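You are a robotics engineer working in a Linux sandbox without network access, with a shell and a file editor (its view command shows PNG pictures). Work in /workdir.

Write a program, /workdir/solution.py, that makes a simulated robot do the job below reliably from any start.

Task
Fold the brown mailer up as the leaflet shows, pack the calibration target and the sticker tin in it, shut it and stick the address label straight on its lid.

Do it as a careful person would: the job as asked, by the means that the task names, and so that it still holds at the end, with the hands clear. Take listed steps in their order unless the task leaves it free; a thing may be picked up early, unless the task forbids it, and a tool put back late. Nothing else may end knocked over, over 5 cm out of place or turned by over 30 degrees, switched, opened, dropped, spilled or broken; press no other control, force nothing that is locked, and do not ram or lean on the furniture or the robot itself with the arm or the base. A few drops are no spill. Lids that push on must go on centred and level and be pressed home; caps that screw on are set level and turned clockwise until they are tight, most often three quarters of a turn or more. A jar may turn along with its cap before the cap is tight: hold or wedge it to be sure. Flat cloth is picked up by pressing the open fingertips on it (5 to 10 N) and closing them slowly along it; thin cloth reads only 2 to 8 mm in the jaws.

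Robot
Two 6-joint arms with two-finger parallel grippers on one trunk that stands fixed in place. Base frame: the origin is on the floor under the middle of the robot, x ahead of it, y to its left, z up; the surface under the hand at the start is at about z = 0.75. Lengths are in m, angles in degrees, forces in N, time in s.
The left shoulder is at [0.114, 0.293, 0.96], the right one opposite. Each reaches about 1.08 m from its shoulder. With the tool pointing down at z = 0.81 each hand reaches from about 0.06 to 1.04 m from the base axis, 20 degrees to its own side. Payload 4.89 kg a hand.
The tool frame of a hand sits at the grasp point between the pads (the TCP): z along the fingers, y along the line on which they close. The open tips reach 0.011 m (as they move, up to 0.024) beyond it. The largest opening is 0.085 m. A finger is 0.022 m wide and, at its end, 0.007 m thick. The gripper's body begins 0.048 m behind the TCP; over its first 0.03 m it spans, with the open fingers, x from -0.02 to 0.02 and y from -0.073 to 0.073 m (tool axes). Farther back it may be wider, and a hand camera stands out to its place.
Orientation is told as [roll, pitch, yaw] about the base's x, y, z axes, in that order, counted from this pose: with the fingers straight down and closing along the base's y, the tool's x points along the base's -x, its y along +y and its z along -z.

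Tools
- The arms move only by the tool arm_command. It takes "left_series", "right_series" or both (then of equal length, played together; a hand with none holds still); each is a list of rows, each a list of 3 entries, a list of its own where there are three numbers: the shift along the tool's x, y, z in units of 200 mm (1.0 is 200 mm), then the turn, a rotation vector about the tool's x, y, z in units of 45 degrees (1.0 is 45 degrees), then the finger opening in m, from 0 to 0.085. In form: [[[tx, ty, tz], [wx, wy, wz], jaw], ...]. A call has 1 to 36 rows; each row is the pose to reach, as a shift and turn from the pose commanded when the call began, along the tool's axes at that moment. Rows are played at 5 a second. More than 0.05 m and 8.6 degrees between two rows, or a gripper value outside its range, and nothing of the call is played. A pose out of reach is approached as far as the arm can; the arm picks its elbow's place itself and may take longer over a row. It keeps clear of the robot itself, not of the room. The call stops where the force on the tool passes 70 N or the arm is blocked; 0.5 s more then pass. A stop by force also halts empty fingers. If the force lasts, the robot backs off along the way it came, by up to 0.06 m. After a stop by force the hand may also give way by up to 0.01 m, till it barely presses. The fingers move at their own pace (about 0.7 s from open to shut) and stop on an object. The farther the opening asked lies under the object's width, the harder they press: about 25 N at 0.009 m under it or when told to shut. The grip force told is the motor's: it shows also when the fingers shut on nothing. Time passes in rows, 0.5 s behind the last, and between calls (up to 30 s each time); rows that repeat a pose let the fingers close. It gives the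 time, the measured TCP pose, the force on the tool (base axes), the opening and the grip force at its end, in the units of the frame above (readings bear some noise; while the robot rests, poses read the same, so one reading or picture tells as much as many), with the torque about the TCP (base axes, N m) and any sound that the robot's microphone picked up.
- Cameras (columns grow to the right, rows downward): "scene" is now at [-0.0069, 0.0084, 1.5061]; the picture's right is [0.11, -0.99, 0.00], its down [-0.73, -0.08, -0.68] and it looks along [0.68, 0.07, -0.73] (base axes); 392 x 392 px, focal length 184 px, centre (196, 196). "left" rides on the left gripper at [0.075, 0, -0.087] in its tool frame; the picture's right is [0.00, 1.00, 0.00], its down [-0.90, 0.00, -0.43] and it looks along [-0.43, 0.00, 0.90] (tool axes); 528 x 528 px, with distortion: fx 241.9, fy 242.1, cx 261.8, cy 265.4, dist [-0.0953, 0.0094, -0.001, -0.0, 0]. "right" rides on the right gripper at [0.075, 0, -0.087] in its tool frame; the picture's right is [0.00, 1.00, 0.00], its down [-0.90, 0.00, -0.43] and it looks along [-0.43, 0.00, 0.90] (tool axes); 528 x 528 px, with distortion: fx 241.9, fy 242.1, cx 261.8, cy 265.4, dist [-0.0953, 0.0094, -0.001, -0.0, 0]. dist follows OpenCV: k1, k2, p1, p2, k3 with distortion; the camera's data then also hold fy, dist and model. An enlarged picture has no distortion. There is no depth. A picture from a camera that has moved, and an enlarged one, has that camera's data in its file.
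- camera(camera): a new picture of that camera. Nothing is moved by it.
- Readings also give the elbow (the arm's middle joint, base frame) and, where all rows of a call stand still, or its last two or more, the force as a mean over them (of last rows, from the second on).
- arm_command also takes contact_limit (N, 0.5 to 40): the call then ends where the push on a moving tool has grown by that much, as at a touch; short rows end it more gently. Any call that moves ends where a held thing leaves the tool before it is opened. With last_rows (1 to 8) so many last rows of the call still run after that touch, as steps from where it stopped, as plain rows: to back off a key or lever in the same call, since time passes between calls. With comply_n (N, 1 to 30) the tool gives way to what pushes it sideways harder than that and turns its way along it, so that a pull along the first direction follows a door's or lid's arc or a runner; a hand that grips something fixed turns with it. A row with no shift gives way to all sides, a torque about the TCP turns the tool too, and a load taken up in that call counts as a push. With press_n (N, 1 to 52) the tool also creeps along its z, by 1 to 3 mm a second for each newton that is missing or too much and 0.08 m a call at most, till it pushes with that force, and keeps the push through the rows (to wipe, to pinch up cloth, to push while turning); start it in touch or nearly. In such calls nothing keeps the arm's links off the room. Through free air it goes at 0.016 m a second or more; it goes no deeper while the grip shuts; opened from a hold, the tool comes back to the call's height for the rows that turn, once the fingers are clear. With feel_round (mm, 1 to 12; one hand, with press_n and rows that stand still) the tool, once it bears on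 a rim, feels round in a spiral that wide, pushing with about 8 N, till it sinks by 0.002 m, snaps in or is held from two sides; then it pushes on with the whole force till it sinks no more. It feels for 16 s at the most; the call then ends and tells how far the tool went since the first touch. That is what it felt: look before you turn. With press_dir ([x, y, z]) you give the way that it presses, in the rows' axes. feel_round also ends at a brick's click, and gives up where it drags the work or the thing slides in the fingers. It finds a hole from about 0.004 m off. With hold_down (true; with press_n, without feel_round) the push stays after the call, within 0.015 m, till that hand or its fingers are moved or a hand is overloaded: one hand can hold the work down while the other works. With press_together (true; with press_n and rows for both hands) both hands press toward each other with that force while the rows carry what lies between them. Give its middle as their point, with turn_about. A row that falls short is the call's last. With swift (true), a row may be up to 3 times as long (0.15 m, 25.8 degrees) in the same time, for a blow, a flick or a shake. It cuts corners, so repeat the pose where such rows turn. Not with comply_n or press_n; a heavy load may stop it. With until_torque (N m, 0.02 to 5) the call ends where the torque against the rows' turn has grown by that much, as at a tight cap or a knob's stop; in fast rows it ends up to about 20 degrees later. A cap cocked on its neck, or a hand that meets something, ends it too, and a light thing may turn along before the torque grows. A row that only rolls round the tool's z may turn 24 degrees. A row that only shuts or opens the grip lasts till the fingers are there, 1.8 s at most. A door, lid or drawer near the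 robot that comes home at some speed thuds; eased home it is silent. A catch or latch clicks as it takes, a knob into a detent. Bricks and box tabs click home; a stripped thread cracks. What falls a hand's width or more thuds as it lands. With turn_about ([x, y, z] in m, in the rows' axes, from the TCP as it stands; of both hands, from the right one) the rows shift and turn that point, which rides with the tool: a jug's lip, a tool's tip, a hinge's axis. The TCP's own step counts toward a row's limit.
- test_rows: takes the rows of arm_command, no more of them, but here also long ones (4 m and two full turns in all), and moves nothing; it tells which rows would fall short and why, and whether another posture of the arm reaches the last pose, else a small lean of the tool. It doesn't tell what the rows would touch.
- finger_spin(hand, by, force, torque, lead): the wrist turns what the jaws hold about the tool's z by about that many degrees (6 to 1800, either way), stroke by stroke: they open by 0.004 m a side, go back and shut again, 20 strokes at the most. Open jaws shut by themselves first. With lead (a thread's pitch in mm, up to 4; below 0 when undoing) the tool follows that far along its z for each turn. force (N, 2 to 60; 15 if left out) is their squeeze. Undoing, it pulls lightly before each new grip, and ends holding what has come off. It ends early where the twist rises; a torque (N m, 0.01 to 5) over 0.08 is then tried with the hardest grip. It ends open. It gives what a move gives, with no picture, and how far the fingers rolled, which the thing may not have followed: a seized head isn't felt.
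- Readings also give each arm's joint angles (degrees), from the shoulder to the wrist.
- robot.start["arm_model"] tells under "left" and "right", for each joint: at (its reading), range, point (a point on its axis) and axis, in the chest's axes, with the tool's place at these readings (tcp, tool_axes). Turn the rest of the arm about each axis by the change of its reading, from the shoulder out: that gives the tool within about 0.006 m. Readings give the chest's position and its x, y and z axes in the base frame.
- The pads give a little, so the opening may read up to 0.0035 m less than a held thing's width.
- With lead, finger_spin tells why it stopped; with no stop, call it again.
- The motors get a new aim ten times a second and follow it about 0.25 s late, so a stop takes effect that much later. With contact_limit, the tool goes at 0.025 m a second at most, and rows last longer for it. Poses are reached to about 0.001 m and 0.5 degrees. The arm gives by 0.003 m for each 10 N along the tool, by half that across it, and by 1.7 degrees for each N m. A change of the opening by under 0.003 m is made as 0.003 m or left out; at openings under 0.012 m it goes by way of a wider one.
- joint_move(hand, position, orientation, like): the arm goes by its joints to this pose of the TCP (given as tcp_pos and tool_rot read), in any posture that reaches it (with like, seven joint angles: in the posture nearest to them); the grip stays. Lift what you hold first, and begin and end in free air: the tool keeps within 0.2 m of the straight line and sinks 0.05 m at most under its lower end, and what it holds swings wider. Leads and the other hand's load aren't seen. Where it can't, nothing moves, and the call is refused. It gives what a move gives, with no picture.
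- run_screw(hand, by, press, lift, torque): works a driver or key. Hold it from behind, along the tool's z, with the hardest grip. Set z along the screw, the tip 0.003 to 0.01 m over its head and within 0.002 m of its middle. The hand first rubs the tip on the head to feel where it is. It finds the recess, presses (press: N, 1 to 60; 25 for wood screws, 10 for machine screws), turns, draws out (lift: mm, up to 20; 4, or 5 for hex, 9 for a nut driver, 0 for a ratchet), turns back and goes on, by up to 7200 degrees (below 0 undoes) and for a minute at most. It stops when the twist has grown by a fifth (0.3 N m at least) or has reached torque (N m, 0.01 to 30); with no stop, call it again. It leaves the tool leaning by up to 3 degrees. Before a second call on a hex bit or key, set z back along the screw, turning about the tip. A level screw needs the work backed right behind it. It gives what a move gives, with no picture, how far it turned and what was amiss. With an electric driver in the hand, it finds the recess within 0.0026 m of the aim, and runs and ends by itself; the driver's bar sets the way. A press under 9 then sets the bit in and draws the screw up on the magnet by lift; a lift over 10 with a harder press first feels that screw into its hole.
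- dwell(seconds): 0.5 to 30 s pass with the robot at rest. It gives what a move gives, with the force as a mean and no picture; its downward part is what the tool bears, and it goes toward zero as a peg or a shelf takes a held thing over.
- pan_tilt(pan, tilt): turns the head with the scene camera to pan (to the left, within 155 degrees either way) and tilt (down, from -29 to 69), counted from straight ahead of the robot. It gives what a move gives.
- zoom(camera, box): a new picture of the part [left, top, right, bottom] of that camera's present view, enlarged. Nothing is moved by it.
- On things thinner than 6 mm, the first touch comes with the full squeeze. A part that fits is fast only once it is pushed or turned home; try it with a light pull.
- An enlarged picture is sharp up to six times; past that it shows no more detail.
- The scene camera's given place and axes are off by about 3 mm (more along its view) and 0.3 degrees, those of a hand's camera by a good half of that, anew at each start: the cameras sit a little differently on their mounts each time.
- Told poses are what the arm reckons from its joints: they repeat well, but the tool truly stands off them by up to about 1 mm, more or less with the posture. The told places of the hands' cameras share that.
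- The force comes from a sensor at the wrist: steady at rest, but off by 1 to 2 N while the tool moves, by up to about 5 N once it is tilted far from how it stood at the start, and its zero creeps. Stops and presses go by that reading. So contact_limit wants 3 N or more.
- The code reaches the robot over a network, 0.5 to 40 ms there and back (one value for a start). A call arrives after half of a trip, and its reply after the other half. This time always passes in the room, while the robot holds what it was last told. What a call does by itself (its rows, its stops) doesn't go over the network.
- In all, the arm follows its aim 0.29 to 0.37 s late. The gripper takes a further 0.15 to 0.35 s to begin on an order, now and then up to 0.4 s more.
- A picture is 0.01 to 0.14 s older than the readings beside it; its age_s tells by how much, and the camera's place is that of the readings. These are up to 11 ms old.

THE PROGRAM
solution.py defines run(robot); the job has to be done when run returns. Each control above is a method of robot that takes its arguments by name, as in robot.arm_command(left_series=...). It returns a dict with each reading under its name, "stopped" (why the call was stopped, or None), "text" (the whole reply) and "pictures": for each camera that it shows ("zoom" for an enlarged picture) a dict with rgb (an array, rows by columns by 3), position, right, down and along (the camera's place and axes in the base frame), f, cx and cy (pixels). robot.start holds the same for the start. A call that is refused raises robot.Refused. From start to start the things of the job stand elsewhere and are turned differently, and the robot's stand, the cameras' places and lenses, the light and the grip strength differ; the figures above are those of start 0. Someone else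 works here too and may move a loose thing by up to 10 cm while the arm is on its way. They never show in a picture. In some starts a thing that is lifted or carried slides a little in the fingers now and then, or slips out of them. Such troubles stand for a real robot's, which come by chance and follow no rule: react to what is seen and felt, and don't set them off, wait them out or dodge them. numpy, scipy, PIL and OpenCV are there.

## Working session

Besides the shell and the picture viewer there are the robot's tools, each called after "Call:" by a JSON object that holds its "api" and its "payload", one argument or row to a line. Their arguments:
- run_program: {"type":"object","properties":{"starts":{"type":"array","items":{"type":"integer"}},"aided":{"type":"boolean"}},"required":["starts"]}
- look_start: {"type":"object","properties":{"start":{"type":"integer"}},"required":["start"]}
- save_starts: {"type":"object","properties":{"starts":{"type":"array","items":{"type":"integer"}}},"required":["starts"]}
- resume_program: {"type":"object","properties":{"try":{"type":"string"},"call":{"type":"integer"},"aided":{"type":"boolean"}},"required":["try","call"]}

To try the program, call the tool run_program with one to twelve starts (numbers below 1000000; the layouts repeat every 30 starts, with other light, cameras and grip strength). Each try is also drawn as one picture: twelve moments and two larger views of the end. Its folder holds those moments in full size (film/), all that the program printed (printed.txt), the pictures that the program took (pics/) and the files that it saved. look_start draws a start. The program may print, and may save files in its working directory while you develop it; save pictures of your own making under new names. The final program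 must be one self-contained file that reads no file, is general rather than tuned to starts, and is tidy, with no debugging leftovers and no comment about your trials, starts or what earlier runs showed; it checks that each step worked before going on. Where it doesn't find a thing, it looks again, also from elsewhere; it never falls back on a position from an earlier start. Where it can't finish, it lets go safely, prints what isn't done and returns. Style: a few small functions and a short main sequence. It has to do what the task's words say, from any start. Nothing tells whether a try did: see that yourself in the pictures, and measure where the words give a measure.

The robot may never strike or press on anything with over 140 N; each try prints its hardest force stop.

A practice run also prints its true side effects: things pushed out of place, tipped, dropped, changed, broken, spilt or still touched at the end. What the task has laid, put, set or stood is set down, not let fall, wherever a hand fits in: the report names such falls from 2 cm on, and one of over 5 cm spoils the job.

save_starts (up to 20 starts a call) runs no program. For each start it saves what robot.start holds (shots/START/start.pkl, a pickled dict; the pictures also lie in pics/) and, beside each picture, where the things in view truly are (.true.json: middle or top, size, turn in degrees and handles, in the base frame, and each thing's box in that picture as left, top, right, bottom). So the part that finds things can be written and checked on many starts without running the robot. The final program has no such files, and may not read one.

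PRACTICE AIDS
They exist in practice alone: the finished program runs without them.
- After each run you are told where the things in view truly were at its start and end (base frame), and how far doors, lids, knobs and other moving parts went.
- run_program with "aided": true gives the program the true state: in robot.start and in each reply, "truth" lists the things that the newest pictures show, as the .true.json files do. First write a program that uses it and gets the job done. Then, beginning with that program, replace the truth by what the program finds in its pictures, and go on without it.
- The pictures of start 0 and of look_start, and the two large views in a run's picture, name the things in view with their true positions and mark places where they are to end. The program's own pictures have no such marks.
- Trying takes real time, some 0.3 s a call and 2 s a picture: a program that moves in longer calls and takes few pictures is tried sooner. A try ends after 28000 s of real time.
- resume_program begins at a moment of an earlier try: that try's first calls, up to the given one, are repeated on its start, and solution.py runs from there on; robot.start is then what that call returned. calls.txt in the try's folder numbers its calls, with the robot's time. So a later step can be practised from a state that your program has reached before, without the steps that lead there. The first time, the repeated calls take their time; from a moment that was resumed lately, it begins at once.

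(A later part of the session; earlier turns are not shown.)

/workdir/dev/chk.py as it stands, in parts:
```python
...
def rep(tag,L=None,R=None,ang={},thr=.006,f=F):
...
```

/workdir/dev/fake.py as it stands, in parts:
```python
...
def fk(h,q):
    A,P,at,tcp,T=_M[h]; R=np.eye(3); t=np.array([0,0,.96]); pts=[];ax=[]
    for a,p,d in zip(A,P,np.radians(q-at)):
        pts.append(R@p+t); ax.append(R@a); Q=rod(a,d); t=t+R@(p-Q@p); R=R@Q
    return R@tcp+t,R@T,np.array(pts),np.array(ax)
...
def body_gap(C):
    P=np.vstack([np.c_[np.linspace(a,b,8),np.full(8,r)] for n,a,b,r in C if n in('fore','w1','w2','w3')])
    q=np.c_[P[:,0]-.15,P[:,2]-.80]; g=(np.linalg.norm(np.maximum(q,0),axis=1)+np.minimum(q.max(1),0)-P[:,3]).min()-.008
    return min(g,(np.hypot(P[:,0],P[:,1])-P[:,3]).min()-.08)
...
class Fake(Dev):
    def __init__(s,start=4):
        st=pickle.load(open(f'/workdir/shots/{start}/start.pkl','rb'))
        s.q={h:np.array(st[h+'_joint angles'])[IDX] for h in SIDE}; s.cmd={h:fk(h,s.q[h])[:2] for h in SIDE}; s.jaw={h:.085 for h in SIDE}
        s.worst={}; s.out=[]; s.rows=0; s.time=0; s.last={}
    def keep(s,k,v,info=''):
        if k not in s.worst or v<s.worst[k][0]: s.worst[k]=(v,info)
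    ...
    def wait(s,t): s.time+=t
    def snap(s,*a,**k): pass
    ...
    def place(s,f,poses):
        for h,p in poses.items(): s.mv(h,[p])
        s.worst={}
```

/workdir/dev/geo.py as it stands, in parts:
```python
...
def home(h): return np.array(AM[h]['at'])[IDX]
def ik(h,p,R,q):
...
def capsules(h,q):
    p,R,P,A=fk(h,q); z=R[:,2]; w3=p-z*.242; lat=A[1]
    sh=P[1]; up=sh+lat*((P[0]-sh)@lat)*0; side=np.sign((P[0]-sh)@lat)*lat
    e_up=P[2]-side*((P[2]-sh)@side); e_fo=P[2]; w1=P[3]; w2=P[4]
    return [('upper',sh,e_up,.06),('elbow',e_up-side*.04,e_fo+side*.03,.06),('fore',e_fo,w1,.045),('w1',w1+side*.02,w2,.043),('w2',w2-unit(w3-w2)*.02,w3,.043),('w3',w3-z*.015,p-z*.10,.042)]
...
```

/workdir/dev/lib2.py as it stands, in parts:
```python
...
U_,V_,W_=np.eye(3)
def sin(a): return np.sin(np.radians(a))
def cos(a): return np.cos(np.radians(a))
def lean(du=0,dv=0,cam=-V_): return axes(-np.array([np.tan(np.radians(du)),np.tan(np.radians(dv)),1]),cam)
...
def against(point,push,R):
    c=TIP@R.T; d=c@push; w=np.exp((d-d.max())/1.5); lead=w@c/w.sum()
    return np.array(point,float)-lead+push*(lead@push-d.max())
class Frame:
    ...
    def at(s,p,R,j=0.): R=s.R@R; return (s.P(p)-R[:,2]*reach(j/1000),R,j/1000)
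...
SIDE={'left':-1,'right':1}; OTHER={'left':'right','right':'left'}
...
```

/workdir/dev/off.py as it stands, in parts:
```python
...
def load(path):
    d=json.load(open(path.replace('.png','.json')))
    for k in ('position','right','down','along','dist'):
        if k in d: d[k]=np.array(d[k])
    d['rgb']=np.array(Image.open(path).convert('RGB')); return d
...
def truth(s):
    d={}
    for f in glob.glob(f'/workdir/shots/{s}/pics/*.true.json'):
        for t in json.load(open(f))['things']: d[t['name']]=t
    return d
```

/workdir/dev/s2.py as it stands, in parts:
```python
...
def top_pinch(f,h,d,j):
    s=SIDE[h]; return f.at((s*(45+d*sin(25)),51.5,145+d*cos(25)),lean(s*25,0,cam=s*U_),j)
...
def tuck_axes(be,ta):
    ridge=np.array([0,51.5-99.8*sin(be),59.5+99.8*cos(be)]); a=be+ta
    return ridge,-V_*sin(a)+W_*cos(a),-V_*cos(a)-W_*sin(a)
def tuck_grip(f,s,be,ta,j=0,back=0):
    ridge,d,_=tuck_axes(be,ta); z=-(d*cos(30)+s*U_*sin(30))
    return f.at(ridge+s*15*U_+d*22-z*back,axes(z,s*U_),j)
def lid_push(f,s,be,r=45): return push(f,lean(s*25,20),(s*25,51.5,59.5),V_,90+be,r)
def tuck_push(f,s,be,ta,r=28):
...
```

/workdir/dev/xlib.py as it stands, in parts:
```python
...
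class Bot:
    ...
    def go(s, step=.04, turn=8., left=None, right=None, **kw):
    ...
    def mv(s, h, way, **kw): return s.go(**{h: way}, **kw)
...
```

```bash
cd /workdir; cat dev/geo.py; cat dev/chk.py; cat dev/fake.py; cat dev/off.py; cat dev/lg.sh dev/last.sh dev/mont.py; ls runs | tail -5; ls runs/029*; sh dev/lg.sh | tail -40
```

```text
"""offline collision model, metres, base frame"""
from off import *
from common import reach, tip
def seg_box(a,b,r,hx):
    a=np.array([0,*a],float);b=np.array([0,*b],float);d=b-a;L=np.linalg.norm(d);z=d/L
    return ((a+b)/2, np.column_stack([[1,0,0],np.cross(z,[1,0,0]),z]), np.array([hx,r,L/2+r*.7]))
def hand_boxes(j):
    t=reach(j)*1000; j=j*1000; I=np.eye(3); B=[]
    def bx(x0,x1,y0,y1,z0,z1): return (np.array([x0+x1,y0+y1,z0+z1])/2,I,np.abs([x1-x0,y1-y0,z1-z0])/2)
    for s,n in ((1,'+'),(-1,'-')):
        y=j/2; f=j/85; dy,dz=62+4*f,-66-15*f
        B+=[('pad'+n,bx(-11,11,s*y,s*(y+7),t-37.5,t)),('tongue'+n,bx(-7,7,s*(y+7),s*(y+12.5),t-40,t-6)),('knuckle'+n,bx(-13.5,13.5,s*(y+1.5),s*(y+17),t-51,t-38)),
            ('heel'+n,seg_box((s*(y+14),t-43),(s*(y+26),t-51),5,11)),('link'+n,seg_box((s*(y+7.7),t-44.5),(s*13.2,-77.5),6,19.5)),
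            ('coupler'+n,seg_box((s*(y+26),t-51),(s*dy,dz),6,11)),('driver'+n,seg_box((s*dy,dz),(s*30.6,-83.5),6,6))]
    B+=[('palm',bx(-17,17,-24,24,-48,-65)),('palm2',bx(-20,20,-42,42,-65,-95)),('box',bx(-57,-33,-15,15,-128,-88))]
    B+=[('cam',(np.array([80,0,-98.]),rv([0,-25.5,0]),np.array([12,13,12.]))),('stalk',(np.array([53,0,-112.]),rv([0,-25.5,0]),np.array([20,5,4.])))]
    for k in range(3): B.append(('body',(np.array([0,0,-145.]),rv([0,0,30*k]),np.array([28,28,50.]))))
    return [(n,c/1000,R,h/1000) for n,(c,R,h) in B]
def world(p,R,j): return [(n,p+R@c,R@Q,h) for n,c,Q,h in hand_boxes(j)]
def sdf(P,c,R,h):
    q=np.abs((P-c)@R)-h; return np.linalg.norm(np.maximum(q,0),axis=1)+np.minimum(q.max(1),0)
def box_pts(c,R,h,d=.004):
    g=[np.linspace(-a,a,max(2,int(2*a/d)+1)) for a in h]; P=np.stack(np.meshgrid(*g),-1).reshape(-1,3)
    P=P[(np.abs(np.abs(P)-h)<1e-9).sum(1)>=2]; return P@R.T+c
def mir(p): return [(-u,v) for u,v in p][::-1]
def mirv(p): return [(u,-v) for u,v in p][::-1]
EAR=[(85,54),(128.5,54),(131.5,57),(131.5,91),(107,105),(85,106.5)]
WING=[(76.8,112),(92,115.5),(103,123),(115,137),(125,155),(125.3,183.5),(76.8,201)]
PAN={'base':(None,None,None,[(-88.3,-51.5),(88.3,-51.5),(88.3,51.5),(-88.3,51.5)]),
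 'front':('base',(0,-51.5),(-1,0),[(-85,-108.8),(85,-108.8),(85,-51.5),(-85,-51.5)]),
 'back':('base',(0,51.5),(1,0),[(-85,51.5),(85,51.5),(85,109.5),(-85,109.5)]),
 'lid':('back',(0,109.5),(1,0),[(-76.8,109.5),(76.8,109.5),(76.8,209.3),(-76.8,209.3)]),
 'tuck':('lid',(0,209.3),(1,0),[(-72.5,209.3),(72.5,209.3),(72.5,240),(66,254),(53,259.5),(-53,259.5),(-66,254),(-72.5,240)])}
for s,n in ((1,'R'),(-1,'L')):
    f=(lambda p:p) if s>0 else mir
    PAN['earF'+n]=('front',(85*s,0),(0,-s),f(mirv(EAR))); PAN['earB'+n]=('back',(85*s,0),(0,-s),f(EAR)); PAN['wing'+n]=('lid',(76.8*s,0),(0,-s),f(WING))
    PAN['out'+n]=('base',(88.3*s,0),(0,-s),f([(88.3,-52.7),(146.3,-52.7),(146.3,52.7),(88.3,52.7)]))
    PAN['top'+n]=('out'+n,(146.3*s,0),(0,-s),f([(146.3,-49),(153.1,-49),(153.1,49),(146.3,49)]))
    PAN['in'+n]=('top'+n,(153.1*s,0),(0,-s),f([(153.1,-49),(207.8,-45.8),(207.8,45.8),(153.1,49)]))
def xf(name,ang):
    par,pv,ax,_=PAN[name]
    if par is None: return np.eye(3),np.zeros(3)
    R,t=xf(par,ang); Q=rv(np.array([*ax,0])*ang.get(name,0)); pv=np.array([*pv,1.5])
    return R@Q, t+R@(pv-Q@pv)
_pp={}
def panel_pts(name):
    if name not in _pp:
        poly=np.array(PAN[name][3],np.float32); P=[]
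        for a,b in zip(poly,np.roll(poly,-1,0)): P+=list(np.linspace(a,b,int(np.linalg.norm(b-a)/2)+2))
        lo,hi=poly.min(0),poly.max(0)
        P+=[(u,v) for u in np.arange(lo[0],hi[0],3) for v in np.arange(lo[1],hi[1],3) if cv2.pointPolygonTest(poly,(float(u),float(v)),False)>0]
        P=np.array(P); _pp[name]=np.c_[P,np.full(len(P),1.5)]
    return _pp[name]
def mailer(ang,c,Rm):
    out={}
    for n in PAN:
        R,t=xf(n,ang); out[n]=(panel_pts(n)@R.T+t)/1000@Rm.T+c
    return out
def clear(pose,M,thr=.008):
    res={}
    for n,c,R,h in world(*pose):
        for k,P in M.items():
            if np.linalg.norm(P.mean(0)-c)>.11+np.linalg.norm(h): continue
            d=sdf(P,c,R,h).min()-.0015
            if d<thr: res[n,k]=min(res.get((n,k),9),d)
    return res
def hand_pts(pose,d=.005): return np.vstack([box_pts(c,R,h,d) for n,c,R,h in world(*pose)])
def table_gap(pose,edge):
    P=hand_pts(pose,.004); q=np.c_[edge-P[:,0],P[:,2]-.75]
    return (np.linalg.norm(np.maximum(q,0),axis=1)+np.minimum(q.max(1),0)).min()
def hand_gap(a,b):
    P=hand_pts(a); return min(sdf(P,c,R,h).min() for n,c,R,h in world(*b))
AM=pickle.load(open('/workdir/shots/0/start.pkl','rb'))['arm_model']; IDX=[0,1,3,4,5,6]
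def fk(h,q):
    m=AM[h]; R=np.eye(3); t=np.array([0,0,.96]); pts=[];ax=[]
    for k,i in enumerate(IDX):
        a=np.array(m['axis'][i]);p=np.array(m['point'][i]); pts.append(R@p+t); ax.append(R@a)
        Q=rv(unit(a)*(q[k]-m['at'][i])); t=t+R@(p-Q@p); R=R@Q
    return R@np.array(m['tcp'])+t, R@np.array(m['tool_axes']).T, np.array(pts), np.array(ax)
def home(h): return np.array(AM[h]['at'])[IDX]
def ik(h,p,R,q):
    q=np.array(q,float)
    for it in range(80):
        p1,R1,pts,ax=fk(h,q); e=np.r_[p-p1,.3*Rot.from_matrix(R@R1.T).as_rotvec()]
        if np.linalg.norm(e)<2e-4: break
        J=np.vstack([np.cross(ax,p1-pts).T,.3*ax.T]); d=np.degrees(J.T@np.linalg.solve(J@J.T+1e-5*np.eye(6),e))
        q+=d*min(1,12/np.abs(d).max())
    rg=np.array(AM[h]['range'])[IDX]
    return q,np.linalg.norm(e),np.minimum(q-rg[:,0],rg[:,1]-q)
def capsules(h,q):
    p,R,P,A=fk(h,q); z=R[:,2]; w3=p-z*.242; lat=A[1]
    sh=P[1]; up=sh+lat*((P[0]-sh)@lat)*0; side=np.sign((P[0]-sh)@lat)*lat
    e_up=P[2]-side*((P[2]-sh)@side); e_fo=P[2]; w1=P[3]; w2=P[4]
    return [('upper',sh,e_up,.06),('elbow',e_up-side*.04,e_fo+side*.03,.06),('fore',e_fo,w1,.045),('w1',w1+side*.02,w2,.043),('w2',w2-unit(w3-w2)*.02,w3,.043),('w3',w3-z*.015,p-z*.10,.042)]
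def seg_d(a,b,c,d):
    s=np.linspace(0,1,25)[:,None]; P=a+(b-a)*s; t=np.clip((P-c)@(d-c)/((d-c)@(d-c)),0,1)[:,None]
    return np.linalg.norm(P-c-t*(d-c),axis=1).min()
def arm_gap(ql,qr):
    return min((seg_d(a,b,c,d)-r-s,n,m) for n,a,b,r in capsules('left',ql) for m,c,d,s in capsules('right',qr))
def draw(im,pic,poses,ang=None,c=None,Rm=None,k=1):
    for pose in poses:
        for n,cc,R,h in world(*pose):
            for q in project(pic,box_pts(cc,R,h,.002))*k: cv2.circle(im,(int(q[0]),int(q[1])),0,(0,255,0),-1)
    return im
from geo import *
exec(open('/workdir/dev/lib2.py').read())
F=Frame((.52,.09),-90)
def rep(tag,L=None,R=None,ang={},thr=.006,f=F):
    M=mailer(ang,f.c,f.R); s=tag+': '
    for n,p in (('L',L),('R',R)):
        if p is None: continue
        c=clear(p,M,thr); best={}
        for (a,k),d in c.items():
            if k not in best or d<best[k][1]: best[k]=(a,d)
        s+=n+' '+' '.join(f'{k}/{a}:{d*1000:.0f}' for k,(a,d) in best.items())+' | '
    if L and R:
        s+='hh %.0f'%(hand_gap(L,R)*1000)
        q=[ik(h,p[0],p[1],home(h)) for h,p in (('left',L),('right',R))]
        g=arm_gap(q[0][0],q[1][0]); s+=' aa %.0f %s/%s'%(g[0]*1000,g[1],g[2])
        for x in q:
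            if x[1]>5e-4 or x[2].min()<3: s+=f' IK! {x[1]:.3f} {np.round(x[0])}'
    print(s)
"""offline replay of planned rows: reach, joint limits, body, arm-arm"""
import geo
from geo import *
exec(open('/workdir/dev/lib2.py').read())
def rod(a,t):
    K=np.array([[0,-a[2],a[1]],[a[2],0,-a[0]],[-a[1],a[0],0]]); return np.eye(3)+np.sin(t)*K+(1-np.cos(t))*K@K
_M={h:([unit(AM[h]['axis'][i]) for i in IDX],[np.array(AM[h]['point'][i]) for i in IDX],np.array(AM[h]['at'])[IDX],np.array(AM[h]['tcp']),np.array(AM[h]['tool_axes']).T) for h in SIDE}
def fk(h,q):
    A,P,at,tcp,T=_M[h]; R=np.eye(3); t=np.array([0,0,.96]); pts=[];ax=[]
    for a,p,d in zip(A,P,np.radians(q-at)):
        pts.append(R@p+t); ax.append(R@a); Q=rod(a,d); t=t+R@(p-Q@p); R=R@Q
    return R@tcp+t,R@T,np.array(pts),np.array(ax)
geo.fk=fk
def body_gap(C):
    P=np.vstack([np.c_[np.linspace(a,b,8),np.full(8,r)] for n,a,b,r in C if n in('fore','w1','w2','w3')])
    q=np.c_[P[:,0]-.15,P[:,2]-.80]; g=(np.linalg.norm(np.maximum(q,0),axis=1)+np.minimum(q.max(1),0)-P[:,3]).min()-.008
    return min(g,(np.hypot(P[:,0],P[:,1])-P[:,3]).min()-.08)
def margins(h,q):
    rg=np.array(AM[h]['range'])[IDX].copy(); rg[2]=(20,154); m=np.minimum(q-rg[:,0],rg[:,1]-q); return m.min(),int(m.argmin())
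class Fake(Dev):
    def __init__(s,start=4):
        st=pickle.load(open(f'/workdir/shots/{start}/start.pkl','rb'))
        s.q={h:np.array(st[h+'_joint angles'])[IDX] for h in SIDE}; s.cmd={h:fk(h,s.q[h])[:2] for h in SIDE}; s.jaw={h:.085 for h in SIDE}
        s.worst={}; s.out=[]; s.rows=0; s.time=0; s.last={}
    def keep(s,k,v,info=''):
        if k not in s.worst or v<s.worst[k][0]: s.worst[k]=(v,info)
    def call(s,paths,**kw):
        n=len(next(iter(paths.values()))); s.time+=.5+.2*n
        for i in range(n):
            for h,path in paths.items():
                p,R,j=path[i]; s.cmd[h]=(p,R); s.jaw[h]=j
                if i%2 and i<n-1: continue
                q,e,m=ik(h,p,R,s.q[h]); s.keep('reach',-e*1000,h[0])
                if e<.002: s.q[h]=q
                v,k=margins(h,q); s.keep('joint',v,h[0]+str(k)); s.keep('body',body_gap(capsules(h,q))*1000,h[0])
            if i%3==0 or i==n-1:
                g=arm_gap(s.q['left'],s.q['right']); s.keep('arms',g[0]*1000,g[1]+'/'+g[2])
                if np.linalg.norm(s.cmd['left'][0]-s.cmd['right'][0])<.22 and (i%6==0 or i==n-1): s.keep('hands',1000*hand_gap(*[(*s.cmd[h],s.jaw[h]) for h in SIDE]))
        return {'stopped':None,'text':''}
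    def pose(s,h): return s.cmd[h]
    def st(s,f,tag,hs=None):
        lim={'reach':-.5,'joint':4,'body':8,'arms':35,'hands':10}
        bad=' '.join(f'{k}={v:.0f}({i})' for k,(v,i) in s.worst.items() if v<lim[k])
        if bad: s.out.append(f'{tag}: {bad}')
        s.worst={}
    def wait(s,t): s.time+=t
    def snap(s,*a,**k): pass
    def pic(s,*a,**k): pass
    def place(s,f,poses):
        for h,p in poses.items(): s.mv(h,[p])
        s.worst={}
from xlib import *
import json,glob
def load(path):
    d=json.load(open(path.replace('.png','.json')))
    for k in ('position','right','down','along','dist'):
        if k in d: d[k]=np.array(d[k])
    d['rgb']=np.array(Image.open(path).convert('RGB')); return d
def ortho(pic,c,yaw,z,u0,u1,v0,v1,res):
    U,V=np.meshgrid(np.arange(u0,u1,res),np.arange(v1,v0,-res))
    R=rv([0,0,yaw]); P=np.stack([U,V,0*U],-1)@R.T+[c[0],c[1],z]
    px=project(pic,P).astype(np.float32)-.5
    return cv2.remap(pic['rgb'],px[...,0],px[...,1],cv2.INTER_CUBIC)
def truth(s):
    d={}
    for f in glob.glob(f'/workdir/shots/{s}/pics/*.true.json'):
        for t in json.load(open(f))['things']: d[t['name']]=t
    return d
#!/bin/bash
/workdir/dev/last.sh 260 | grep -v -e ' close ' -e OFF -e opened -e '^left' -e '^right' -e '^chest' -e '^head' -e '^time_s' -e '^stops so' | sed -E 's/[lr][fb]e:(8[789]|9[01]) ?//g; s/[lr]o:(89|90) ?//g; s/ j0//g; s/, /,/g'
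#!/bin/bash
cd /workdir; d=$(ls -d runs/* | tail -1); echo $d; cut -c1-${1:-260} $d/log.txt
import sys,glob
from PIL import Image, ImageDraw
def mont(files,size=500,cols=3,out='/tmp/a.png'):
    rows=(len(files)+cols-1)//cols
    W=Image.new('RGB',(size*cols,size*rows))
    for i,f in enumerate(files):
        im=Image.open(f).convert('RGB').resize((size,size),Image.LANCZOS); ImageDraw.Draw(im).text((3,3),f.split('/')[-1],fill=(255,255,0))
        W.paste(im,(size*(i%cols),size*(i//cols)))
    W.save(out)
if __name__=='__main__':
    d=sorted(glob.glob('/workdir/runs/*'))[-1]
    a=sys.argv[1:]
    if a[0].startswith('@'): d=glob.glob('/workdir/runs/'+a[0][1:]+'*')[0]; a=a[1:]
    size,cols=int(a[0]),int(a[1])
    fs=[f for n in a[2:] for f in sorted(glob.glob(d+'/'+n+'.png'))]
    mont(fs,size,cols)
025_start4
026_start4
027_start4
028_start4
029_start4
calls.txt
film
film.png
log.txt
packed.png
pics
printed.txt
solution.py
t0.png
#7 192s wall left L[-71,-56,99] F[1,0,-1] j45 R[50,-52,25] F[0,-1,0] j3 ri:91 rt:88 f:90 b:88 lbe:82 [([-1,1,2],0.0,0)]
#9 198s under L[-204,-46,-21] F[1,2,-2] R[50,-52,25] F[1,0,1] j3 ri:91 rt:88 f:90 lo:2 b:88 [([-1,1,2],0.0,0)]
#10 200s raised L[-187,-39,45] F[1,1,-2] R[50,-51,25] F[1,0,1] j3 li:8 ri:91 rt:88 f:90 lt:9 lo:25 b:88 [([-1,2,2],-1.0,0)]
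#11 202s up L[-100,-5,96] F[2,2,-2] R[50,-52,25] F[1,0,1] j3 li:4 lt:5 ri:91 rt:88 f:90 lo:83 [([-1,2,2],-1.0,0)]
#12 205s over L[-66,-5,65] F[-3,1,4] R[51,-52,25] F[3,-1,0] j3 li:10 lt:76 ri:91 rt:88 f:90 [([-1,2,1],-1.0,0)]
  [13] stopped in row 8 (left hand): the held thing left the tool; the commanded pose is now the measured one
#15 210s roll L[-75,-5,16] F[0,1,3] j32 li:54 lt:98 ri:91 rt:88 f:90 b:89 [([-1,2,2],0.0,0)]
  [16] stopped in row 2 (left hand): the held thing left the tool; the commanded pose is now the measured one
#21 220s pinch L[-85,-5,23] F[-3,1,-2] j10 li:108 lt:72 ri:91 rt:88 f:90 [([-1,2,3],-1.0,0)]
#22 221s seat L[-85,-5,21] F[-3,-1,5] j10 li:108 lt:72 ri:91 rt:88 f:90 [([-1,2,2],-1.0,0)]
#23 223s open L[-85,-5,19] F[-1,1,1] j30 li:103 lt:76 ri:91 rt:88 f:90 [([-1,1,2],0.0,0)]
  [24] heard: click
#25 226s top L[-84,0,62] F[1,1,1] lt:88 li:91 ri:91 rt:88 f:90 [([-1,1,2],0.0,0)]
#26 227s side done L[-84,-1,100] F[-1,1,0] ri:91 rt:88 f:90 lt:88 li:91 [([-1,1,2],0.0,0)]
#28 231s slid L[-200,-118,160] F[-1,2,1] j60 R[51,-51,25] F[-1,0,0] j3 ri:91 rt:88 f:90 b:89 li:91 lt:88 [([-1,1,2],0.0,0)]
#29 233s wall left L[-200,-119,160] F[-1,1,0] j60 R[71,-56,100] F[0,0,0] j45 rt:88 ri:91 f:90 b:89 lt:88 li:91 [([-1,1,1],0.0,0)]
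#31 236s free L[-200,-119,160] F[-1,2,0] j60 R[201,-31,170] F[0,0,0] rt:88 lt:88 ri:91 [([-1,1,1],0.0,0)]
#34 242s gripped L[0,1,14] F[-1,1,0] j52 rt:88 ri:91 f:90 [([186,299,1],68.0,0)]
#35 246s above L[-31,4,26] F[-2,1,1] j52 li:91 lt:88 f:90 b:89 ri:91 rt:88 [([0,0,1],0.0,0)]
#36 248s down L[-31,4,15] F[-2,1,2] j52 li:91 f:90 b:89 lt:88 ri:91 rt:88 [([0,0,1],0.0,0)]
calibration target [-31.   3.  11.] 90.0 0
#38 251s packed L[-150,-26,130] F[-1,1,1] j58 lt:88 li:91 rt:88 f:90 [([0,0,1],0.0,0)]
#41 256s gripped L[0,0,14] F[0,1,0] j46 rt:88 ri:91 f:90 b:89 [([205,343,1],80.0,0)]
#42 261s above L[39,3,25] F[0,2,0] j46 ri:91 rt:88 f:90 b:89 li:91 lt:88 [([0,0,1],0.0,0)]
#43 263s down L[39,4,14] F[0,2,0] j46 ri:91 rt:88 f:90 b:89 li:91 lt:88 [([0,0,1],0.0,0)]
sticker tin [38.  3. 11.] 90.0 0
#45 267s packed L[-150,-25,130] F[-1,1,0] j52 lt:88 li:91 rt:88 f:90 [([0,0,1],0.0,0)]
#49 272s lid held L[-45,51,145] F[2,2,-2] j3 R[171,84,125] F[-1,1,2] lt:88 li:91 b:89 rt:88 [([1,0,2],0.0,0)]
#51 281s wing bent L[-45,51,145] F[1,2,-2] j3 R[46,34,118] F[1,-2,1] rlw:170 rt:88 ri:91 lt:88 b:90 f:90 [([0,-1,2],0.0,0)]
#52 283s wing free L[-45,51,145] F[2,2,-2] j3 R[151,-10,170] F[0,0,0] lt:88 rlw:98 li:91 b:90 rt:88 [([1,-1,2],0.0,0)]
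#53 285s wing done L[-83,51,227] F[2,1,-2] j45 R[150,-10,170] F[0,1,0] rlw:98 rt:88 ri:91 lt:88 li:91 [([1,-1,1],0.0,0)]
#55 291s lid held L[-170,85,124] F[2,3,-2] R[46,52,144] F[0,0,1] j3 rlw:98 rt:88 b:90 ri:91 lt:88 [([1,0,1],0.0,0)]
#57 300s wing bent L[-46,33,118] F[-2,1,0] R[46,52,144] F[1,1,1] j3 llw:164 rlw:98 lt:88 li:91 rt:88 b:90 [([1,1,2],-1.0,0)]
#58 302s wing free L[-150,-10,170] F[1,3,-1] R[46,52,144] F[0,1,1] j3 rlw:98 rt:88 llw:94 b:90 ri:91 lt:88 [([1,1,2],0.0,0)]
#59 304s wing done L[-150,-10,170] F[1,2,-1] R[84,52,226] F[0,0,0] j45 llw:94 rlw:98 lt:88 li:91 rt:88 ri:91 [([1,1,1],0.0,0)]
#62 308s tuck held L[-140,114,149] F[3,0,-2] R[16,53,181] F[0,0,1] j3 rlw:98 llw:94 rt:88 b:90 lt:88 ri:91 [([1,1,1],0.0,0)]
  [52] the right forearm leant on something,up to 85 N | hardest press of base,trunk or arm so far: 46 N | stopped in row 14 (right hand): the arm was blocked (forearm on something outside); the commanded pose is now the measured one
the right forearm leant on something,up to 85 N
hardest press of base,trunk or arm so far: 46 N
stopped in row 14 (right hand): the arm was blocked (forearm on something outside); the commanded pose is now the measured one
```

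View /workdir/runs/029_start4/film.png

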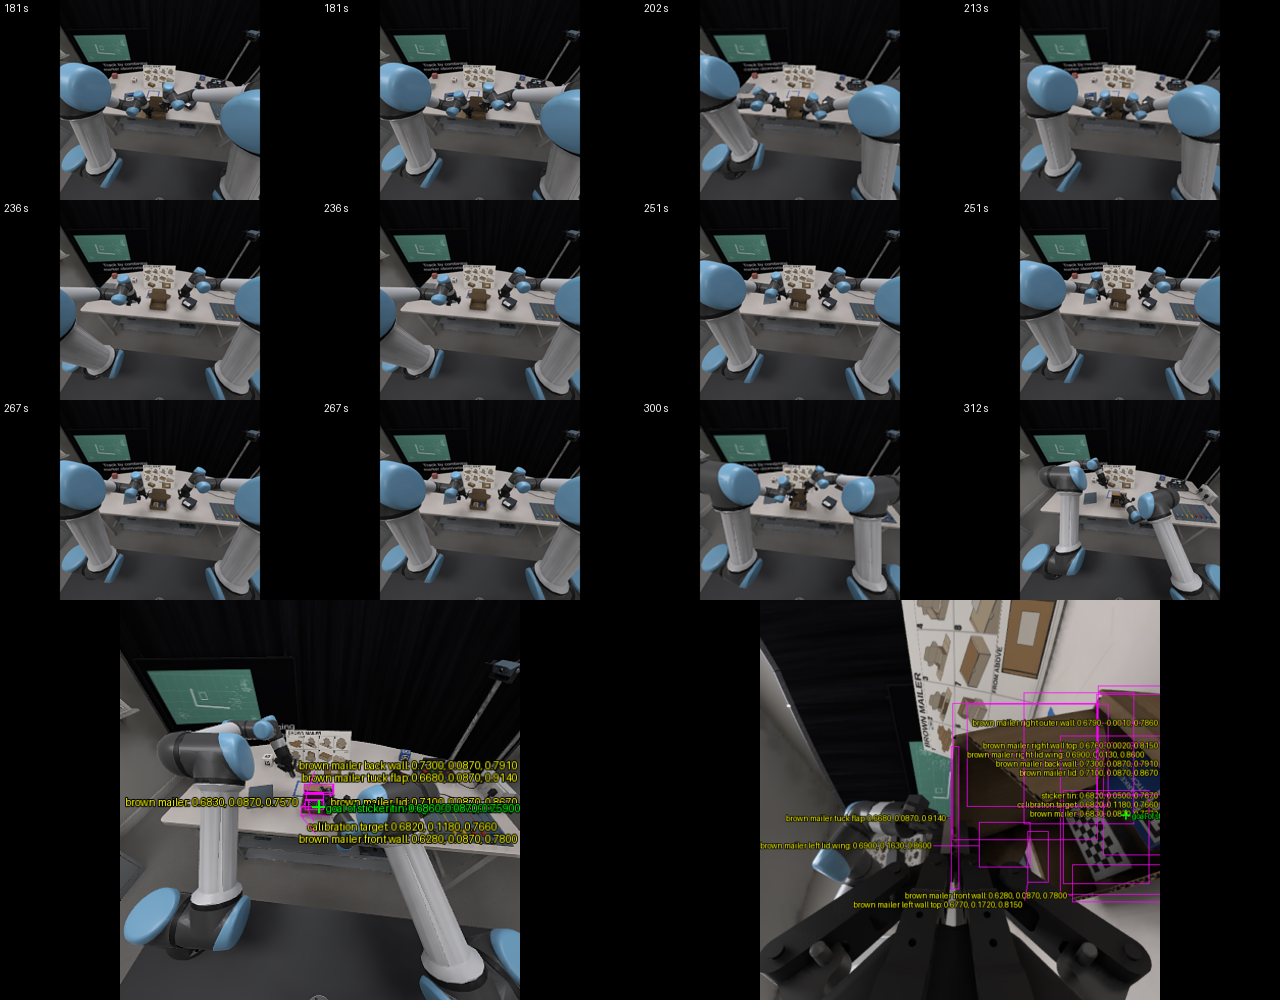

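```bash
cd /workdir; tail -8 runs/029_start4/calls.txt; tail -22 runs/029_start4/log.txt | cut -c1-300; python3 - <<'E'
import json,glob
for s in [4]:
    for f in glob.glob(f'/workdir/shots/{s}/pics/*scene.true.json'):
        for t in json.load(open(f))['things']: print(t)
E
```

```text
132 296.1 s arm_command
133 299.6 s dwell
134 302.2 s arm_command
135 303.9 s arm_command
136 303.9 s zoom
137 305.9 s arm_command
138 308.5 s arm_command
139 312.0 s arm_command
left_wrist_force: [-0.5, -3.3, -2.0]
left_ft_torque: [0.29, -0.02, -0.13]
left_width: 0.0
left_grip_force: 21.6
left_joint angles: [-3.7, 44.7, 0.0, 59.7, 82.9, 67.7, -12.1]
left_elbow: [0.3591, 0.4319, 1.2619]
right_tcp_pos: [0.6496, 0.0611, 0.9147]
right_tool_rot: [-89.0, -0.5, 119.7]
right_wrist_force: [0.2, 2.3, 2.9]
right_ft_torque: [-0.04, 0.62, -0.18]
right_width: 0.0032
right_grip_force: 22.3
right_joint angles: [28.8, 58.3, 0.0, 100.3, 247.6, 89.1, -89.5]
right_elbow: [0.374, -0.2401, 1.184]
right joints allow a turn about the tool's z of: [260.0, -80.0]
the right forearm leant on something, up to 85 N
chest position: [-0.0002, -0.0001, 0.9599]
chest axes: [[1.0, 0.0001, 0.0002], [-0.0001, 1.0, 0.0], [-0.0002, 0.0, 1.0]]
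head pan, tilt: [5.8, 45.0]
hardest press of base, trunk or arm so far: 46 N
stops so far: 1
stopped in row 14 (right hand): the arm was blocked (forearm on something outside); the commanded pose is now the measured one
{'name': 'brown mailer', 'centre': [0.635, 0.08, 0.751], 'size': [0.176, 0.103, 0.003], 'yaw': -104.0, 'tilt': 0, 'foot_top_z': [0.75, 0.753], 'box': [177, 200, 212, 221]}
{'name': 'calibration target', 'centre': [0.701, 0.436, 0.766], 'size': [0.08, 0.052, 0.016], 'yaw': -68.0, 'tilt': 0, 'foot_top_z': [0.758, 0.774], 'box': [130, 190, 145, 200]}
{'name': 'brown mailer inside', 'top': [0.639, 0.079, 0.753], 'size': [0.132, 0.076], 'yaw': -104.0}
{'name': 'sticker tin', 'centre': [0.783, 0.462, 0.766], 'size': [0.07, 0.046, 0.017], 'yaw': -80.0, 'tilt': 0, 'foot_top_z': [0.758, 0.775], 'box': [132, 182, 144, 189]}
{'name': 'address label', 'centre': [0.649, -0.209, 0.825], 'size': [0.07, 0.044, 0.0], 'yaw': -128.0, 'tilt': 0, 'foot_top_z': [0.825, 0.826], 'box': [241, 198, 256, 208]}
{'name': 'brown mailer right inner wall', 'centre': [0.591, -0.096, 0.751], 'handles': [[0.586, -0.116, 0.751]], 'moves': 'turns', 'axis': [-0.97, 0.24, 0.0], 'pivot': [0.598, -0.069, 0.751], 'now': -0.0, 'shut_open': [90.0, 0.0], 'box': [218, 211, 233, 226]}
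{'name': 'brown mailer right wall top', 'centre': [0.599, -0.066, 0.751], 'moves': 'turns', 'axis': [-0.97, 0.24, 0.0], 'pivot': [0.599, -0.062, 0.751], 'now': -0.0, 'shut_open': [90.0, 0.0]}
{'name': 'brown mailer right outer wall', 'centre': [0.606, -0.034, 0.751], 'moves': 'turns', 'axis': [-0.97, 0.24, 0.0], 'pivot': [0.614, -0.006, 0.751], 'now': -0.0, 'shut_open': [90.0, 0.0], 'box': [207, 207, 222, 224]}
{'name': 'label feeder', 'centre': [0.697, -0.247, 0.787], 'size': [0.12, 0.118, 0.075], 'yaw': -128.0, 'tilt': 0, 'foot_top_z': [0.75, 0.825], 'box': [238, 188, 269, 216]}
{'name': 'brown mailer right front ear', 'centre': [0.532, -0.005, 0.751], 'handles': [[0.532, -0.023, 0.751]], 'moves': 'turns', 'axis': [-0.97, 0.24, 0.0], 'pivot': [0.536, 0.017, 0.751], 'now': -0.0, 'shut_open': [90.0, 0.0], 'box': [203, 221, 214, 230]}
{'name': 'brown mailer right back ear', 'centre': [0.686, -0.044, 0.751], 'handles': [[0.678, -0.059, 0.751]], 'moves': 'turns', 'axis': [-0.97, 0.24, 0.0], 'pivot': [0.693, -0.022, 0.751], 'now': 0.0, 'shut_open': [90.0, 0.0], 'box': [212, 200, 221, 209]}
{'name': 'kitting board', 'centre': [0.738, 0.448, 0.754], 'size': [0.15, 0.19, 0.008], 'yaw': -73.0, 'tilt': 0, 'foot_top_z': [0.75, 0.758], 'box': [124, 181, 150, 205]}
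{'name': 'brown mailer left inner wall', 'centre': [0.679, 0.256, 0.751], 'handles': [[0.684, 0.276, 0.751]], 'moves': 'turns', 'axis': [0.97, -0.24, 0.0], 'pivot': [0.672, 0.228, 0.751], 'now': -0.0, 'shut_open': [90.0, 0.0], 'box': [158, 195, 174, 209]}
{'name': 'brown mailer right lid wing', 'centre': [0.766, -0.054, 0.751], 'handles': [[0.771, -0.076, 0.751]], 'moves': 'turns', 'axis': [-0.97, 0.24, 0.0], 'pivot': [0.769, -0.033, 0.751], 'now': 0.0, 'shut_open': [90.0, 0.0], 'box': [213, 190, 224, 200]}
{'name': 'brown mailer front wall', 'centre': [0.557, 0.099, 0.751], 'moves': 'turns', 'axis': [0.24, 0.97, 0.0], 'pivot': [0.585, 0.092, 0.751], 'now': 0.0, 'shut_open': [90.0, 0.0], 'box': [173, 212, 206, 229]}
{'name': 'brown mailer left wall top', 'centre': [0.671, 0.225, 0.751], 'moves': 'turns', 'axis': [0.97, -0.24, 0.0], 'pivot': [0.671, 0.222, 0.751], 'now': -0.0, 'shut_open': [90.0, 0.0]}
```

```bash
cd /workdir/dev; cat > /tmp/t.py <<'E'
import sys; sys.path.insert(0,'/workdir/dev')
from fake import *
q=np.array([28.8,58.3,100.3,247.6,89.1,-89.5])
p,R,P,A=fk('right',q); print(p,R[:,2]); print(P); print(A)
for n,a,b,r in capsules('right',q):
    X=np.linspace(a,b,30); qq=np.c_[.492-X[:,0],X[:,2]-.75]; g=(np.linalg.norm(np.maximum(qq,0),axis=1)+np.minimum(qq.max(1),0)-r)
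    print(n,a,b,r,g.min())
for s in list(range(20)):
    T=truth(s); m=T['brown mailer']; k=T['kitting board']; fd=T['label feeder']; l=T['address label']
    print(s,'mailer',m['centre'][:2],m['yaw'],'board',k['centre'][:2],k['yaw'],'feeder',fd['centre'][:2],fd['yaw'])
E
python3 /tmp/t.py; python3 -c "
import pickle
st=pickle.load(open('/workdir/shots/4/start.pkl','rb')); print(st['arm_model']['right'])"
```

```text
[0.6495 0.0613 0.914 ] [ 0.8685  0.4954 -0.0174]
[[ 0.06   -0.42    0.96  ]
 [-0.0065 -0.2991  0.96  ]
 [ 0.3735 -0.2397  1.1833]
 [ 0.4989 -0.1708  0.8183]
 [ 0.4377 -0.0595  0.8183]
 [ 0.5261 -0.0091  0.9166]]
[[ 0.      0.      1.    ]
 [-0.4817  0.8763  0.    ]
 [-0.4817  0.8763 -0.    ]
 [ 0.4817 -0.8763 -0.    ]
 [-0.0153 -0.0084 -0.9998]
 [ 0.8685  0.4954 -0.0174]]
upper [-0.0065 -0.2991  0.96  ] [ 0.3104 -0.1249  1.1833] 0.06 0.3988504716255009
elbow [ 0.2911 -0.0898  1.1833] [ 0.388  -0.266   1.1833] 0.06 0.38564521805501145
fore [ 0.3735 -0.2397  1.1833] [ 0.4989 -0.1708  0.8183] 0.045 0.0233396390671831
w1 [ 0.5085 -0.1883  0.8183] [ 0.4377 -0.0595  0.8183] 0.043 0.025331669215535244
w2 [ 0.4374 -0.0597  0.7983] [ 0.4393 -0.0586  0.9183] 0.043 0.029923732148778262
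w3 [ 0.4263 -0.0661  0.9185] [0.5626 0.0117 0.9158] 0.042 0.12379047555893666
0 mailer [0.668, 0.173] -119.0 board [0.772, 0.468] -107.0 feeder [0.733, -0.17] -76.0
1 mailer [0.668, 0.019] 0.0 board [0.567, 0.443] 76.0 feeder [0.608, -0.229] -100.0
2 mailer [0.719, -0.059] -121.0 board [0.734, 0.245] 174.0 feeder [0.745, -0.33] -60.0
{'at': [15.66, 8.15, 0.0, 98.13, 106.28, 90.08, 15.58], 'range': [[-170.0, 170.0], [-95.0, 112.0], [0.0, 0.0], [2.0, 164.0], [-66.0, 273.0], [-170.0, 170.0], [-175.0, 175.0]], 'point': [[0.06, -0.42, 0.0], [0.0227, -0.2871, 0.0], [0.0227, -0.2871, 0.0], [0.1161, -0.397, 0.4207], [0.4784, -0.2954, 0.3108], [0.4441, -0.1731, 0.3108], [0.5405, -0.1463, 0.2108]], 'axis': [[0.0, 0.0, 1.0], [-0.27, 0.9629, 0.0], [0.0, 0.0, 0.0], [-0.27, 0.9629, 0.0], [0.27, -0.9629, 0.0], [-0.9629, -0.27, 0.0001], [0.0002, -0.0013, -1.0]], 'slides': [False, False, False, False, False, False, False], 'tcp': [0.5405, -0.1464, 0.0687], 'tool_axes': [[-1.0, -0.0015, -0.0002], [-0.0015, 1.0, -0.0013], [0.0002, -0.0013, -1.0]]}Traceback (most recent call last):
  File "/tmp/t.py", line 9, in <module>
    T=truth(s); m=T['brown mailer']; k=T['kitting board']; fd=T['label feeder']; l=T['address label']
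                                                              ~^^^^^^^^^^^^^^^^
KeyError: 'label feeder'
```

```bash
cd /workdir/dev; python3 - <<'E'
s=open('s2.py').read()
i=s.index('def lid_push')
s=s[:i]+'''def backstop(f,h,v=53.5,w=42):
    s=SIDE[h]; R=lean(s*25,45,cam=s*U_); p=against((0,v,w),-V_,R); return f.at(p,R)
def crease_tuck(b,f,h,X=91):
    s=SIDE[h]; o=OTHER[h]; at=lambda *a:tuck_grip(f,s,*a); R=lean(-s*25,45,cam=-s*U_)
    b.go(**{h:[at(0,0,50,70)],o:[f.at((-s*170,40,170),lean(-s*30,10)),f.at((-s*140,115,130),R),backstop(f,o,80,50)]})
    b.go(**{h:[at(0,0,50)]+[at(0,0)]*3,o:[backstop(f,o)]},step=.025); b.st(f,'tuck held')
    b.mv(h,[at(0,t) for t in np.linspace(7,X,13)]); b.wait(4); b.st(f,'tuck bent')
    b.mv(h,[at(0,X-10),at(0,X-20),at(0,X-25,30),at(0,X-25,30),at(0,X-25,30,50)]); b.st(f,'tuck free')
def straddle(f,s,be,ta,r=28,j=40,up=0):
    ridge,d,n=tuck_axes(be,ta); p=ridge+d*r-1.5*n; m=V_*cos(be)+W_*sin(be)
    tau=max(0,be-np.degrees(np.arccos(np.clip((1.5-(p-ridge)@m)/j,-1,1)))); y=V_*cos(tau)+W_*sin(tau)
    return f.at(p+y*j/2+W_*up,lean(0,-tau,cam=s*U_),j)
def lid_press(f,s,be,r=20,j=40,tau=12):
    p=np.array([0,51.5,59.5])+(99.8-r)*(W_*cos(be)-V_*sin(be))+1.5*(V_*cos(be)+W_*sin(be)); y=V_*cos(tau)+W_*sin(tau)
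    return f.at(p-y*j/2,lean(0,-tau,cam=s*U_),j)
PATH=[(0,45),(2,60),(5,75),(10,87),(18,92),(26,96),(34,101),(42,107),(49,112),(54,115),(58,116),(62,115),(66,112),(69,108)]
def shut(b,f,h):
    s=SIDE[h]; o=OTHER[h]
    b.mv(h,[f.at((s*30,-20,235),lean(s*20,-35,cam=s*U_),40),straddle(f,s,0,45,up=30),straddle(f,s,0,45)]); b.st(f,'over tuck')
    for seg in (PATH[1:5],PATH[5:9],PATH[9:11],PATH[11:]):
        b.mv(h,[straddle(f,s,*a) for a in seg],step=.01); b.st(f,'closing %s'%(seg[-1],))
    b.snap(f,'t2')
    b.mv(h,[lid_press(f,s,be) for be in (71,74,77,80,83,86,88,90,91.5)]); b.st(f,'pressed')
    b.mv(h,[lid_press(f,s,96)],step=.002,contact_limit=10); b.wait(6); b.st(f,'pressed')
    b.mv(h,[lid_press(f,s,80),lid_press(f,s,60)],step=.01); b.st(f,'shut'); b.wait(8); b.snap(f,'t3'); b.st(f,'later')
'''
open('s2.py','w').write(s)
s=open('fake.py').read()
s=s.replace("def margins(h,q):","""def table_link_gap(C,edge):
    P=np.vstack([np.c_[np.linspace(a,b,8),np.full(8,r)] for n,a,b,r in C if n in('fore','w1','w2','w3')])
    q=np.c_[edge-P[:,0],P[:,2]-.75]; return (np.linalg.norm(np.maximum(q,0),axis=1)+np.minimum(q.max(1),0)-P[:,3]).min()
def margins(h,q):""")
s=s.replace("def __init__(s,start=4):","def __init__(s,start=4,edge=.492):\n        s.edge=edge")
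s=s.replace("s.keep('body',body_gap(capsules(h,q))*1000,h[0])","s.keep('body',body_gap(capsules(h,q))*1000,h[0]); s.keep('table',table_link_gap(capsules(h,q),s.edge)*1000,h[0])")
s=s.replace("'hands':10}","'hands':10,'table':25}")
open('fake.py','w').write(s)
E
cat > /tmp/t.py <<'E'
import sys; sys.path.insert(0,'/workdir/dev')
from chk import *
from fake import *
exec(open('/workdir/dev/s1.py').read()); exec(open('/workdir/dev/s2.py').read())
f=Frame((.64,.0885),-90)
A=dict(front=90,back=90,earFL=90,earFR=90,earBL=90,earBR=90,outL=90,outR=90,topL=90,topR=90,inL=90,inR=90,wingL=96,wingR=96)
B=backstop(f,'left')
for t in (0,45,91): rep('crease %d'%t,B,tuck_grip(f,1,0,t),{**A,'tuck':t},f=f)
for be,ta in PATH: rep('path %d %d tau %.0f'%(be,ta,np.degrees(np.arccos(-straddle(f,1,be,ta)[1][2,2]))),B,straddle(f,1,be,ta),{**A,'tuck':ta,'lid':be},f=f)
for be in (71,80,90): rep('press %d'%be,B,lid_press(f,1,be),{**A,'tuck':95,'lid':be},f=f)
b=Fake(); b.place(f,{'left':f.at((-150,-10,170),lean(-30,-15)),'right':top_pinch(f,'right',90,45)})
crease_tuck(b,f,'right'); shut(b,f,'right'); print(b.out,b.time)
E
python3 /tmp/t.py
```

```text
crease 0: L back/pad-:1 | R tuck/pad-:-2 | hh 44 aa 108 w2/w3
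crease 45: L back/pad-:1 | R tuck/pad-:-2 | hh 52 aa 158 elbow/w3
crease 91: L back/pad-:1 | R tuck/pad+:-2 | hh 50 aa 165 w3/w3
path 0 45 tau 0: L back/pad-:1 | R tuck/pad+:-4 | hh 32 aa 47 w2/w3
path 2 60 tau 0: L back/pad-:1 | R tuck/pad+:-3 | hh 26 aa 54 w2/w3
path 5 75 tau 0: L back/pad-:1 | R tuck/pad+:-1 | hh 21 aa 61 w2/w3
path 10 87 tau 0: L back/pad-:1 | R tuck/pad+:0 | hh 21 aa 68 w2/w3
path 18 92 tau 0: L back/pad-:1 | R tuck/pad+:0 | hh 28 aa 79 w2/w3
path 26 96 tau 0: L back/pad-:1 | R tuck/pad+:0 | hh 38 aa 88 w2/w3
path 34 101 tau 0: L back/pad-:1 | R tuck/pad+:0 lid/pad-:4 | hh 36 aa 92 elbow/w2
path 42 107 tau 0: L back/pad-:1 | R tuck/pad+:0 lid/pad-:1 | hh 35 aa 89 elbow/w2
path 49 112 tau 3: L back/pad-:1 | R tuck/pad+:0 lid/pad-:0 | hh 39 aa 80 elbow/w2
path 54 115 tau 7: L back/pad-:1 | R tuck/pad+:0 lid/pad-:0 | hh 43 aa 72 elbow/w2
path 58 116 tau 11: L back/pad-:1 | R tuck/pad+:0 lid/pad-:0 | hh 48 aa 65 elbow/w2
path 62 115 tau 15: L back/pad-:1 | R tuck/pad+:0 lid/pad-:0 | hh 55 aa 56 elbow/w2
path 66 112 tau 20: L back/pad-:1 | R tuck/pad+:0 lid/pad-:0 | hh 64 aa 39 elbow/w3
path 69 108 tau 25: L back/pad-:1 | R front/pad+:4 tuck/pad+:0 lid/pad-:1 | hh 69 aa 28 elbow/w3
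press 71: L back/pad-:1 | R lid/pad-:0 | hh 73 aa 51 elbow/w2
press 80: L back/pad-:1 | R lid/pad-:0 | hh 74 aa 50 elbow/w3
press 90: L back/pad-:1 | R lid/pad-:0 | hh 73 aa 52 elbow/w3
['tuck held: reach=-1(l) joint=-18(l2)', 'tuck bent: table=10(r)', 'closing (69, 108): arms=28(elbow/w3)'] 47.800000000000004
```

```bash
cd /workdir/dev; cat > /tmp/t.py <<'E'
import sys; sys.path.insert(0,'/workdir/dev')
from chk import *
from fake import *
exec(open('/workdir/dev/s1.py').read()); exec(open('/workdir/dev/s2.py').read())
f=Frame((.64,.0885),-90)
A=dict(front=90,back=90,earFL=90,earFR=90,earBL=90,earBR=90,outL=90,outR=90,topL=90,topR=90,inL=90,inR=90,wingL=96,wingR=96)
for du,dv,cam in [(25,45,-U_),(45,45,-U_),(45,35,-U_),(55,45,-U_),(45,30,-V_),(55,35,-V_),(55,45,-V_),(60,45,W_)]:
    R=lean(-du,dv,cam=cam); B=f.at(against((0,53.5,42),-V_,R),R)
    print(du,dv,cam,np.round(ik('left',B[0],B[1],home('left'))[0]))
    rep('  ',B,straddle(f,1,5,75),{**A,'tuck':75,'lid':0},f=f,thr=.012); rep('  ',B,straddle(f,1,69,108),{**A,'tuck':108,'lid':69},f=f)
E
python3 /tmp/t.py
```

```text
25 45 [-1. -0. -0.] [  8.  68.  36.  61.  66. -83.]
  : L back/pad-:1 lid/tongue-:9 | R tuck/pad+:-4 lid/pad-:6 | hh 21 aa 61 w2/w3
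  : L back/pad-:1 | R front/pad+:4 tuck/pad+:0 lid/pad-:1 | hh 69 aa 28 elbow/w3
45 45 [-1. -0. -0.] [  4.  61.  52.  70.  52. -87.]
  : L back/pad-:1 lid/coupler-:8 | R tuck/pad+:-4 lid/pad-:6 | hh 32 aa 92 w2/w3
  : L back/pad-:1 | R front/pad+:4 tuck/pad+:0 lid/pad-:1 | hh 67 aa 70 elbow/w3
45 35 [-1. -0. -0.] [  3.  54.  66.  87.  49. -87.]
  : L back/tongue-:1 lid/coupler-:-7 | R tuck/pad+:-4 lid/pad-:6 | hh 38 aa 87 w2/w3
  : L back/tongue-:1 | R front/pad+:4 tuck/pad+:0 lid/pad-:1 | hh 57 aa 110 elbow/w3
55 45 [-1. -0. -0.] [  1.  59.  60.  75.  44. -89.]
  : L back/pad-:1 lid/coupler-:1 wingL/coupler-:12 | R tuck/pad+:-4 lid/pad-:6 | hh 45 aa 115 w2/w3
  : L back/pad-:1 | R front/pad+:4 tuck/pad+:0 lid/pad-:1 | hh 66 aa 91 elbow/w3
45 30 [-0. -1. -0.] [  2.  52.  71.  95.  48. -18.]
  : L back/pad+:1 lid/cam:4 wingL/cam:3 | R tuck/pad+:-4 lid/pad-:6 | hh 29 aa 92 w2/w3
  : L back/pad+:1 | R front/pad+:4 tuck/pad+:0 lid/pad-:1 | hh 63 aa 129 elbow/w3
55 35 [-0. -1. -0.] [ -0.  53.  72.  90.  41. -28.]
  : L back/pad+:1 lid/pad-:7 | R tuck/pad+:-4 lid/pad-:6 | hh 35 aa 119 w2/w3
  : L back/pad+:1 | R front/pad+:4 tuck/pad+:0 lid/pad-:1 | hh 65 aa 124 elbow/w3
55 45 [-0. -1. -0.] [  1.  59.  60.  75.  44. -34.]
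  : L back/pad+:1 lid/pad-:8 | R tuck/pad+:-4 lid/pad-:6 | hh 43 aa 118 w2/w3
  : L back/pad+:1 | R front/pad+:4 tuck/pad+:0 lid/pad-:1 | hh 68 aa 93 elbow/w3
60 45 [0. 0. 1.] [-0. 58. 64. 77. 39. 38.]
  : L back/coupler+:-3 lid/coupler+:-6 earBL/coupler+:0 wingL/coupler+:-6 outL/coupler+:-2 topL/coupler+:-1 inL/coupler+:-0 | R tuck/pad+:-4 lid/pad-:6 | hh 43 aa 130 w2/w3
  : L back/coupler+:-3 lid/coupler+:-2 earBL/coupler+:0 wingL/coupler+:-0 outL/coupler+:-2 topL/coupler+:-1 inL/coupler+:-0 | R front/pad+:4 tuck/pad+:0 lid/pad-:1 | hh 68 aa 100 elbow/w3
```

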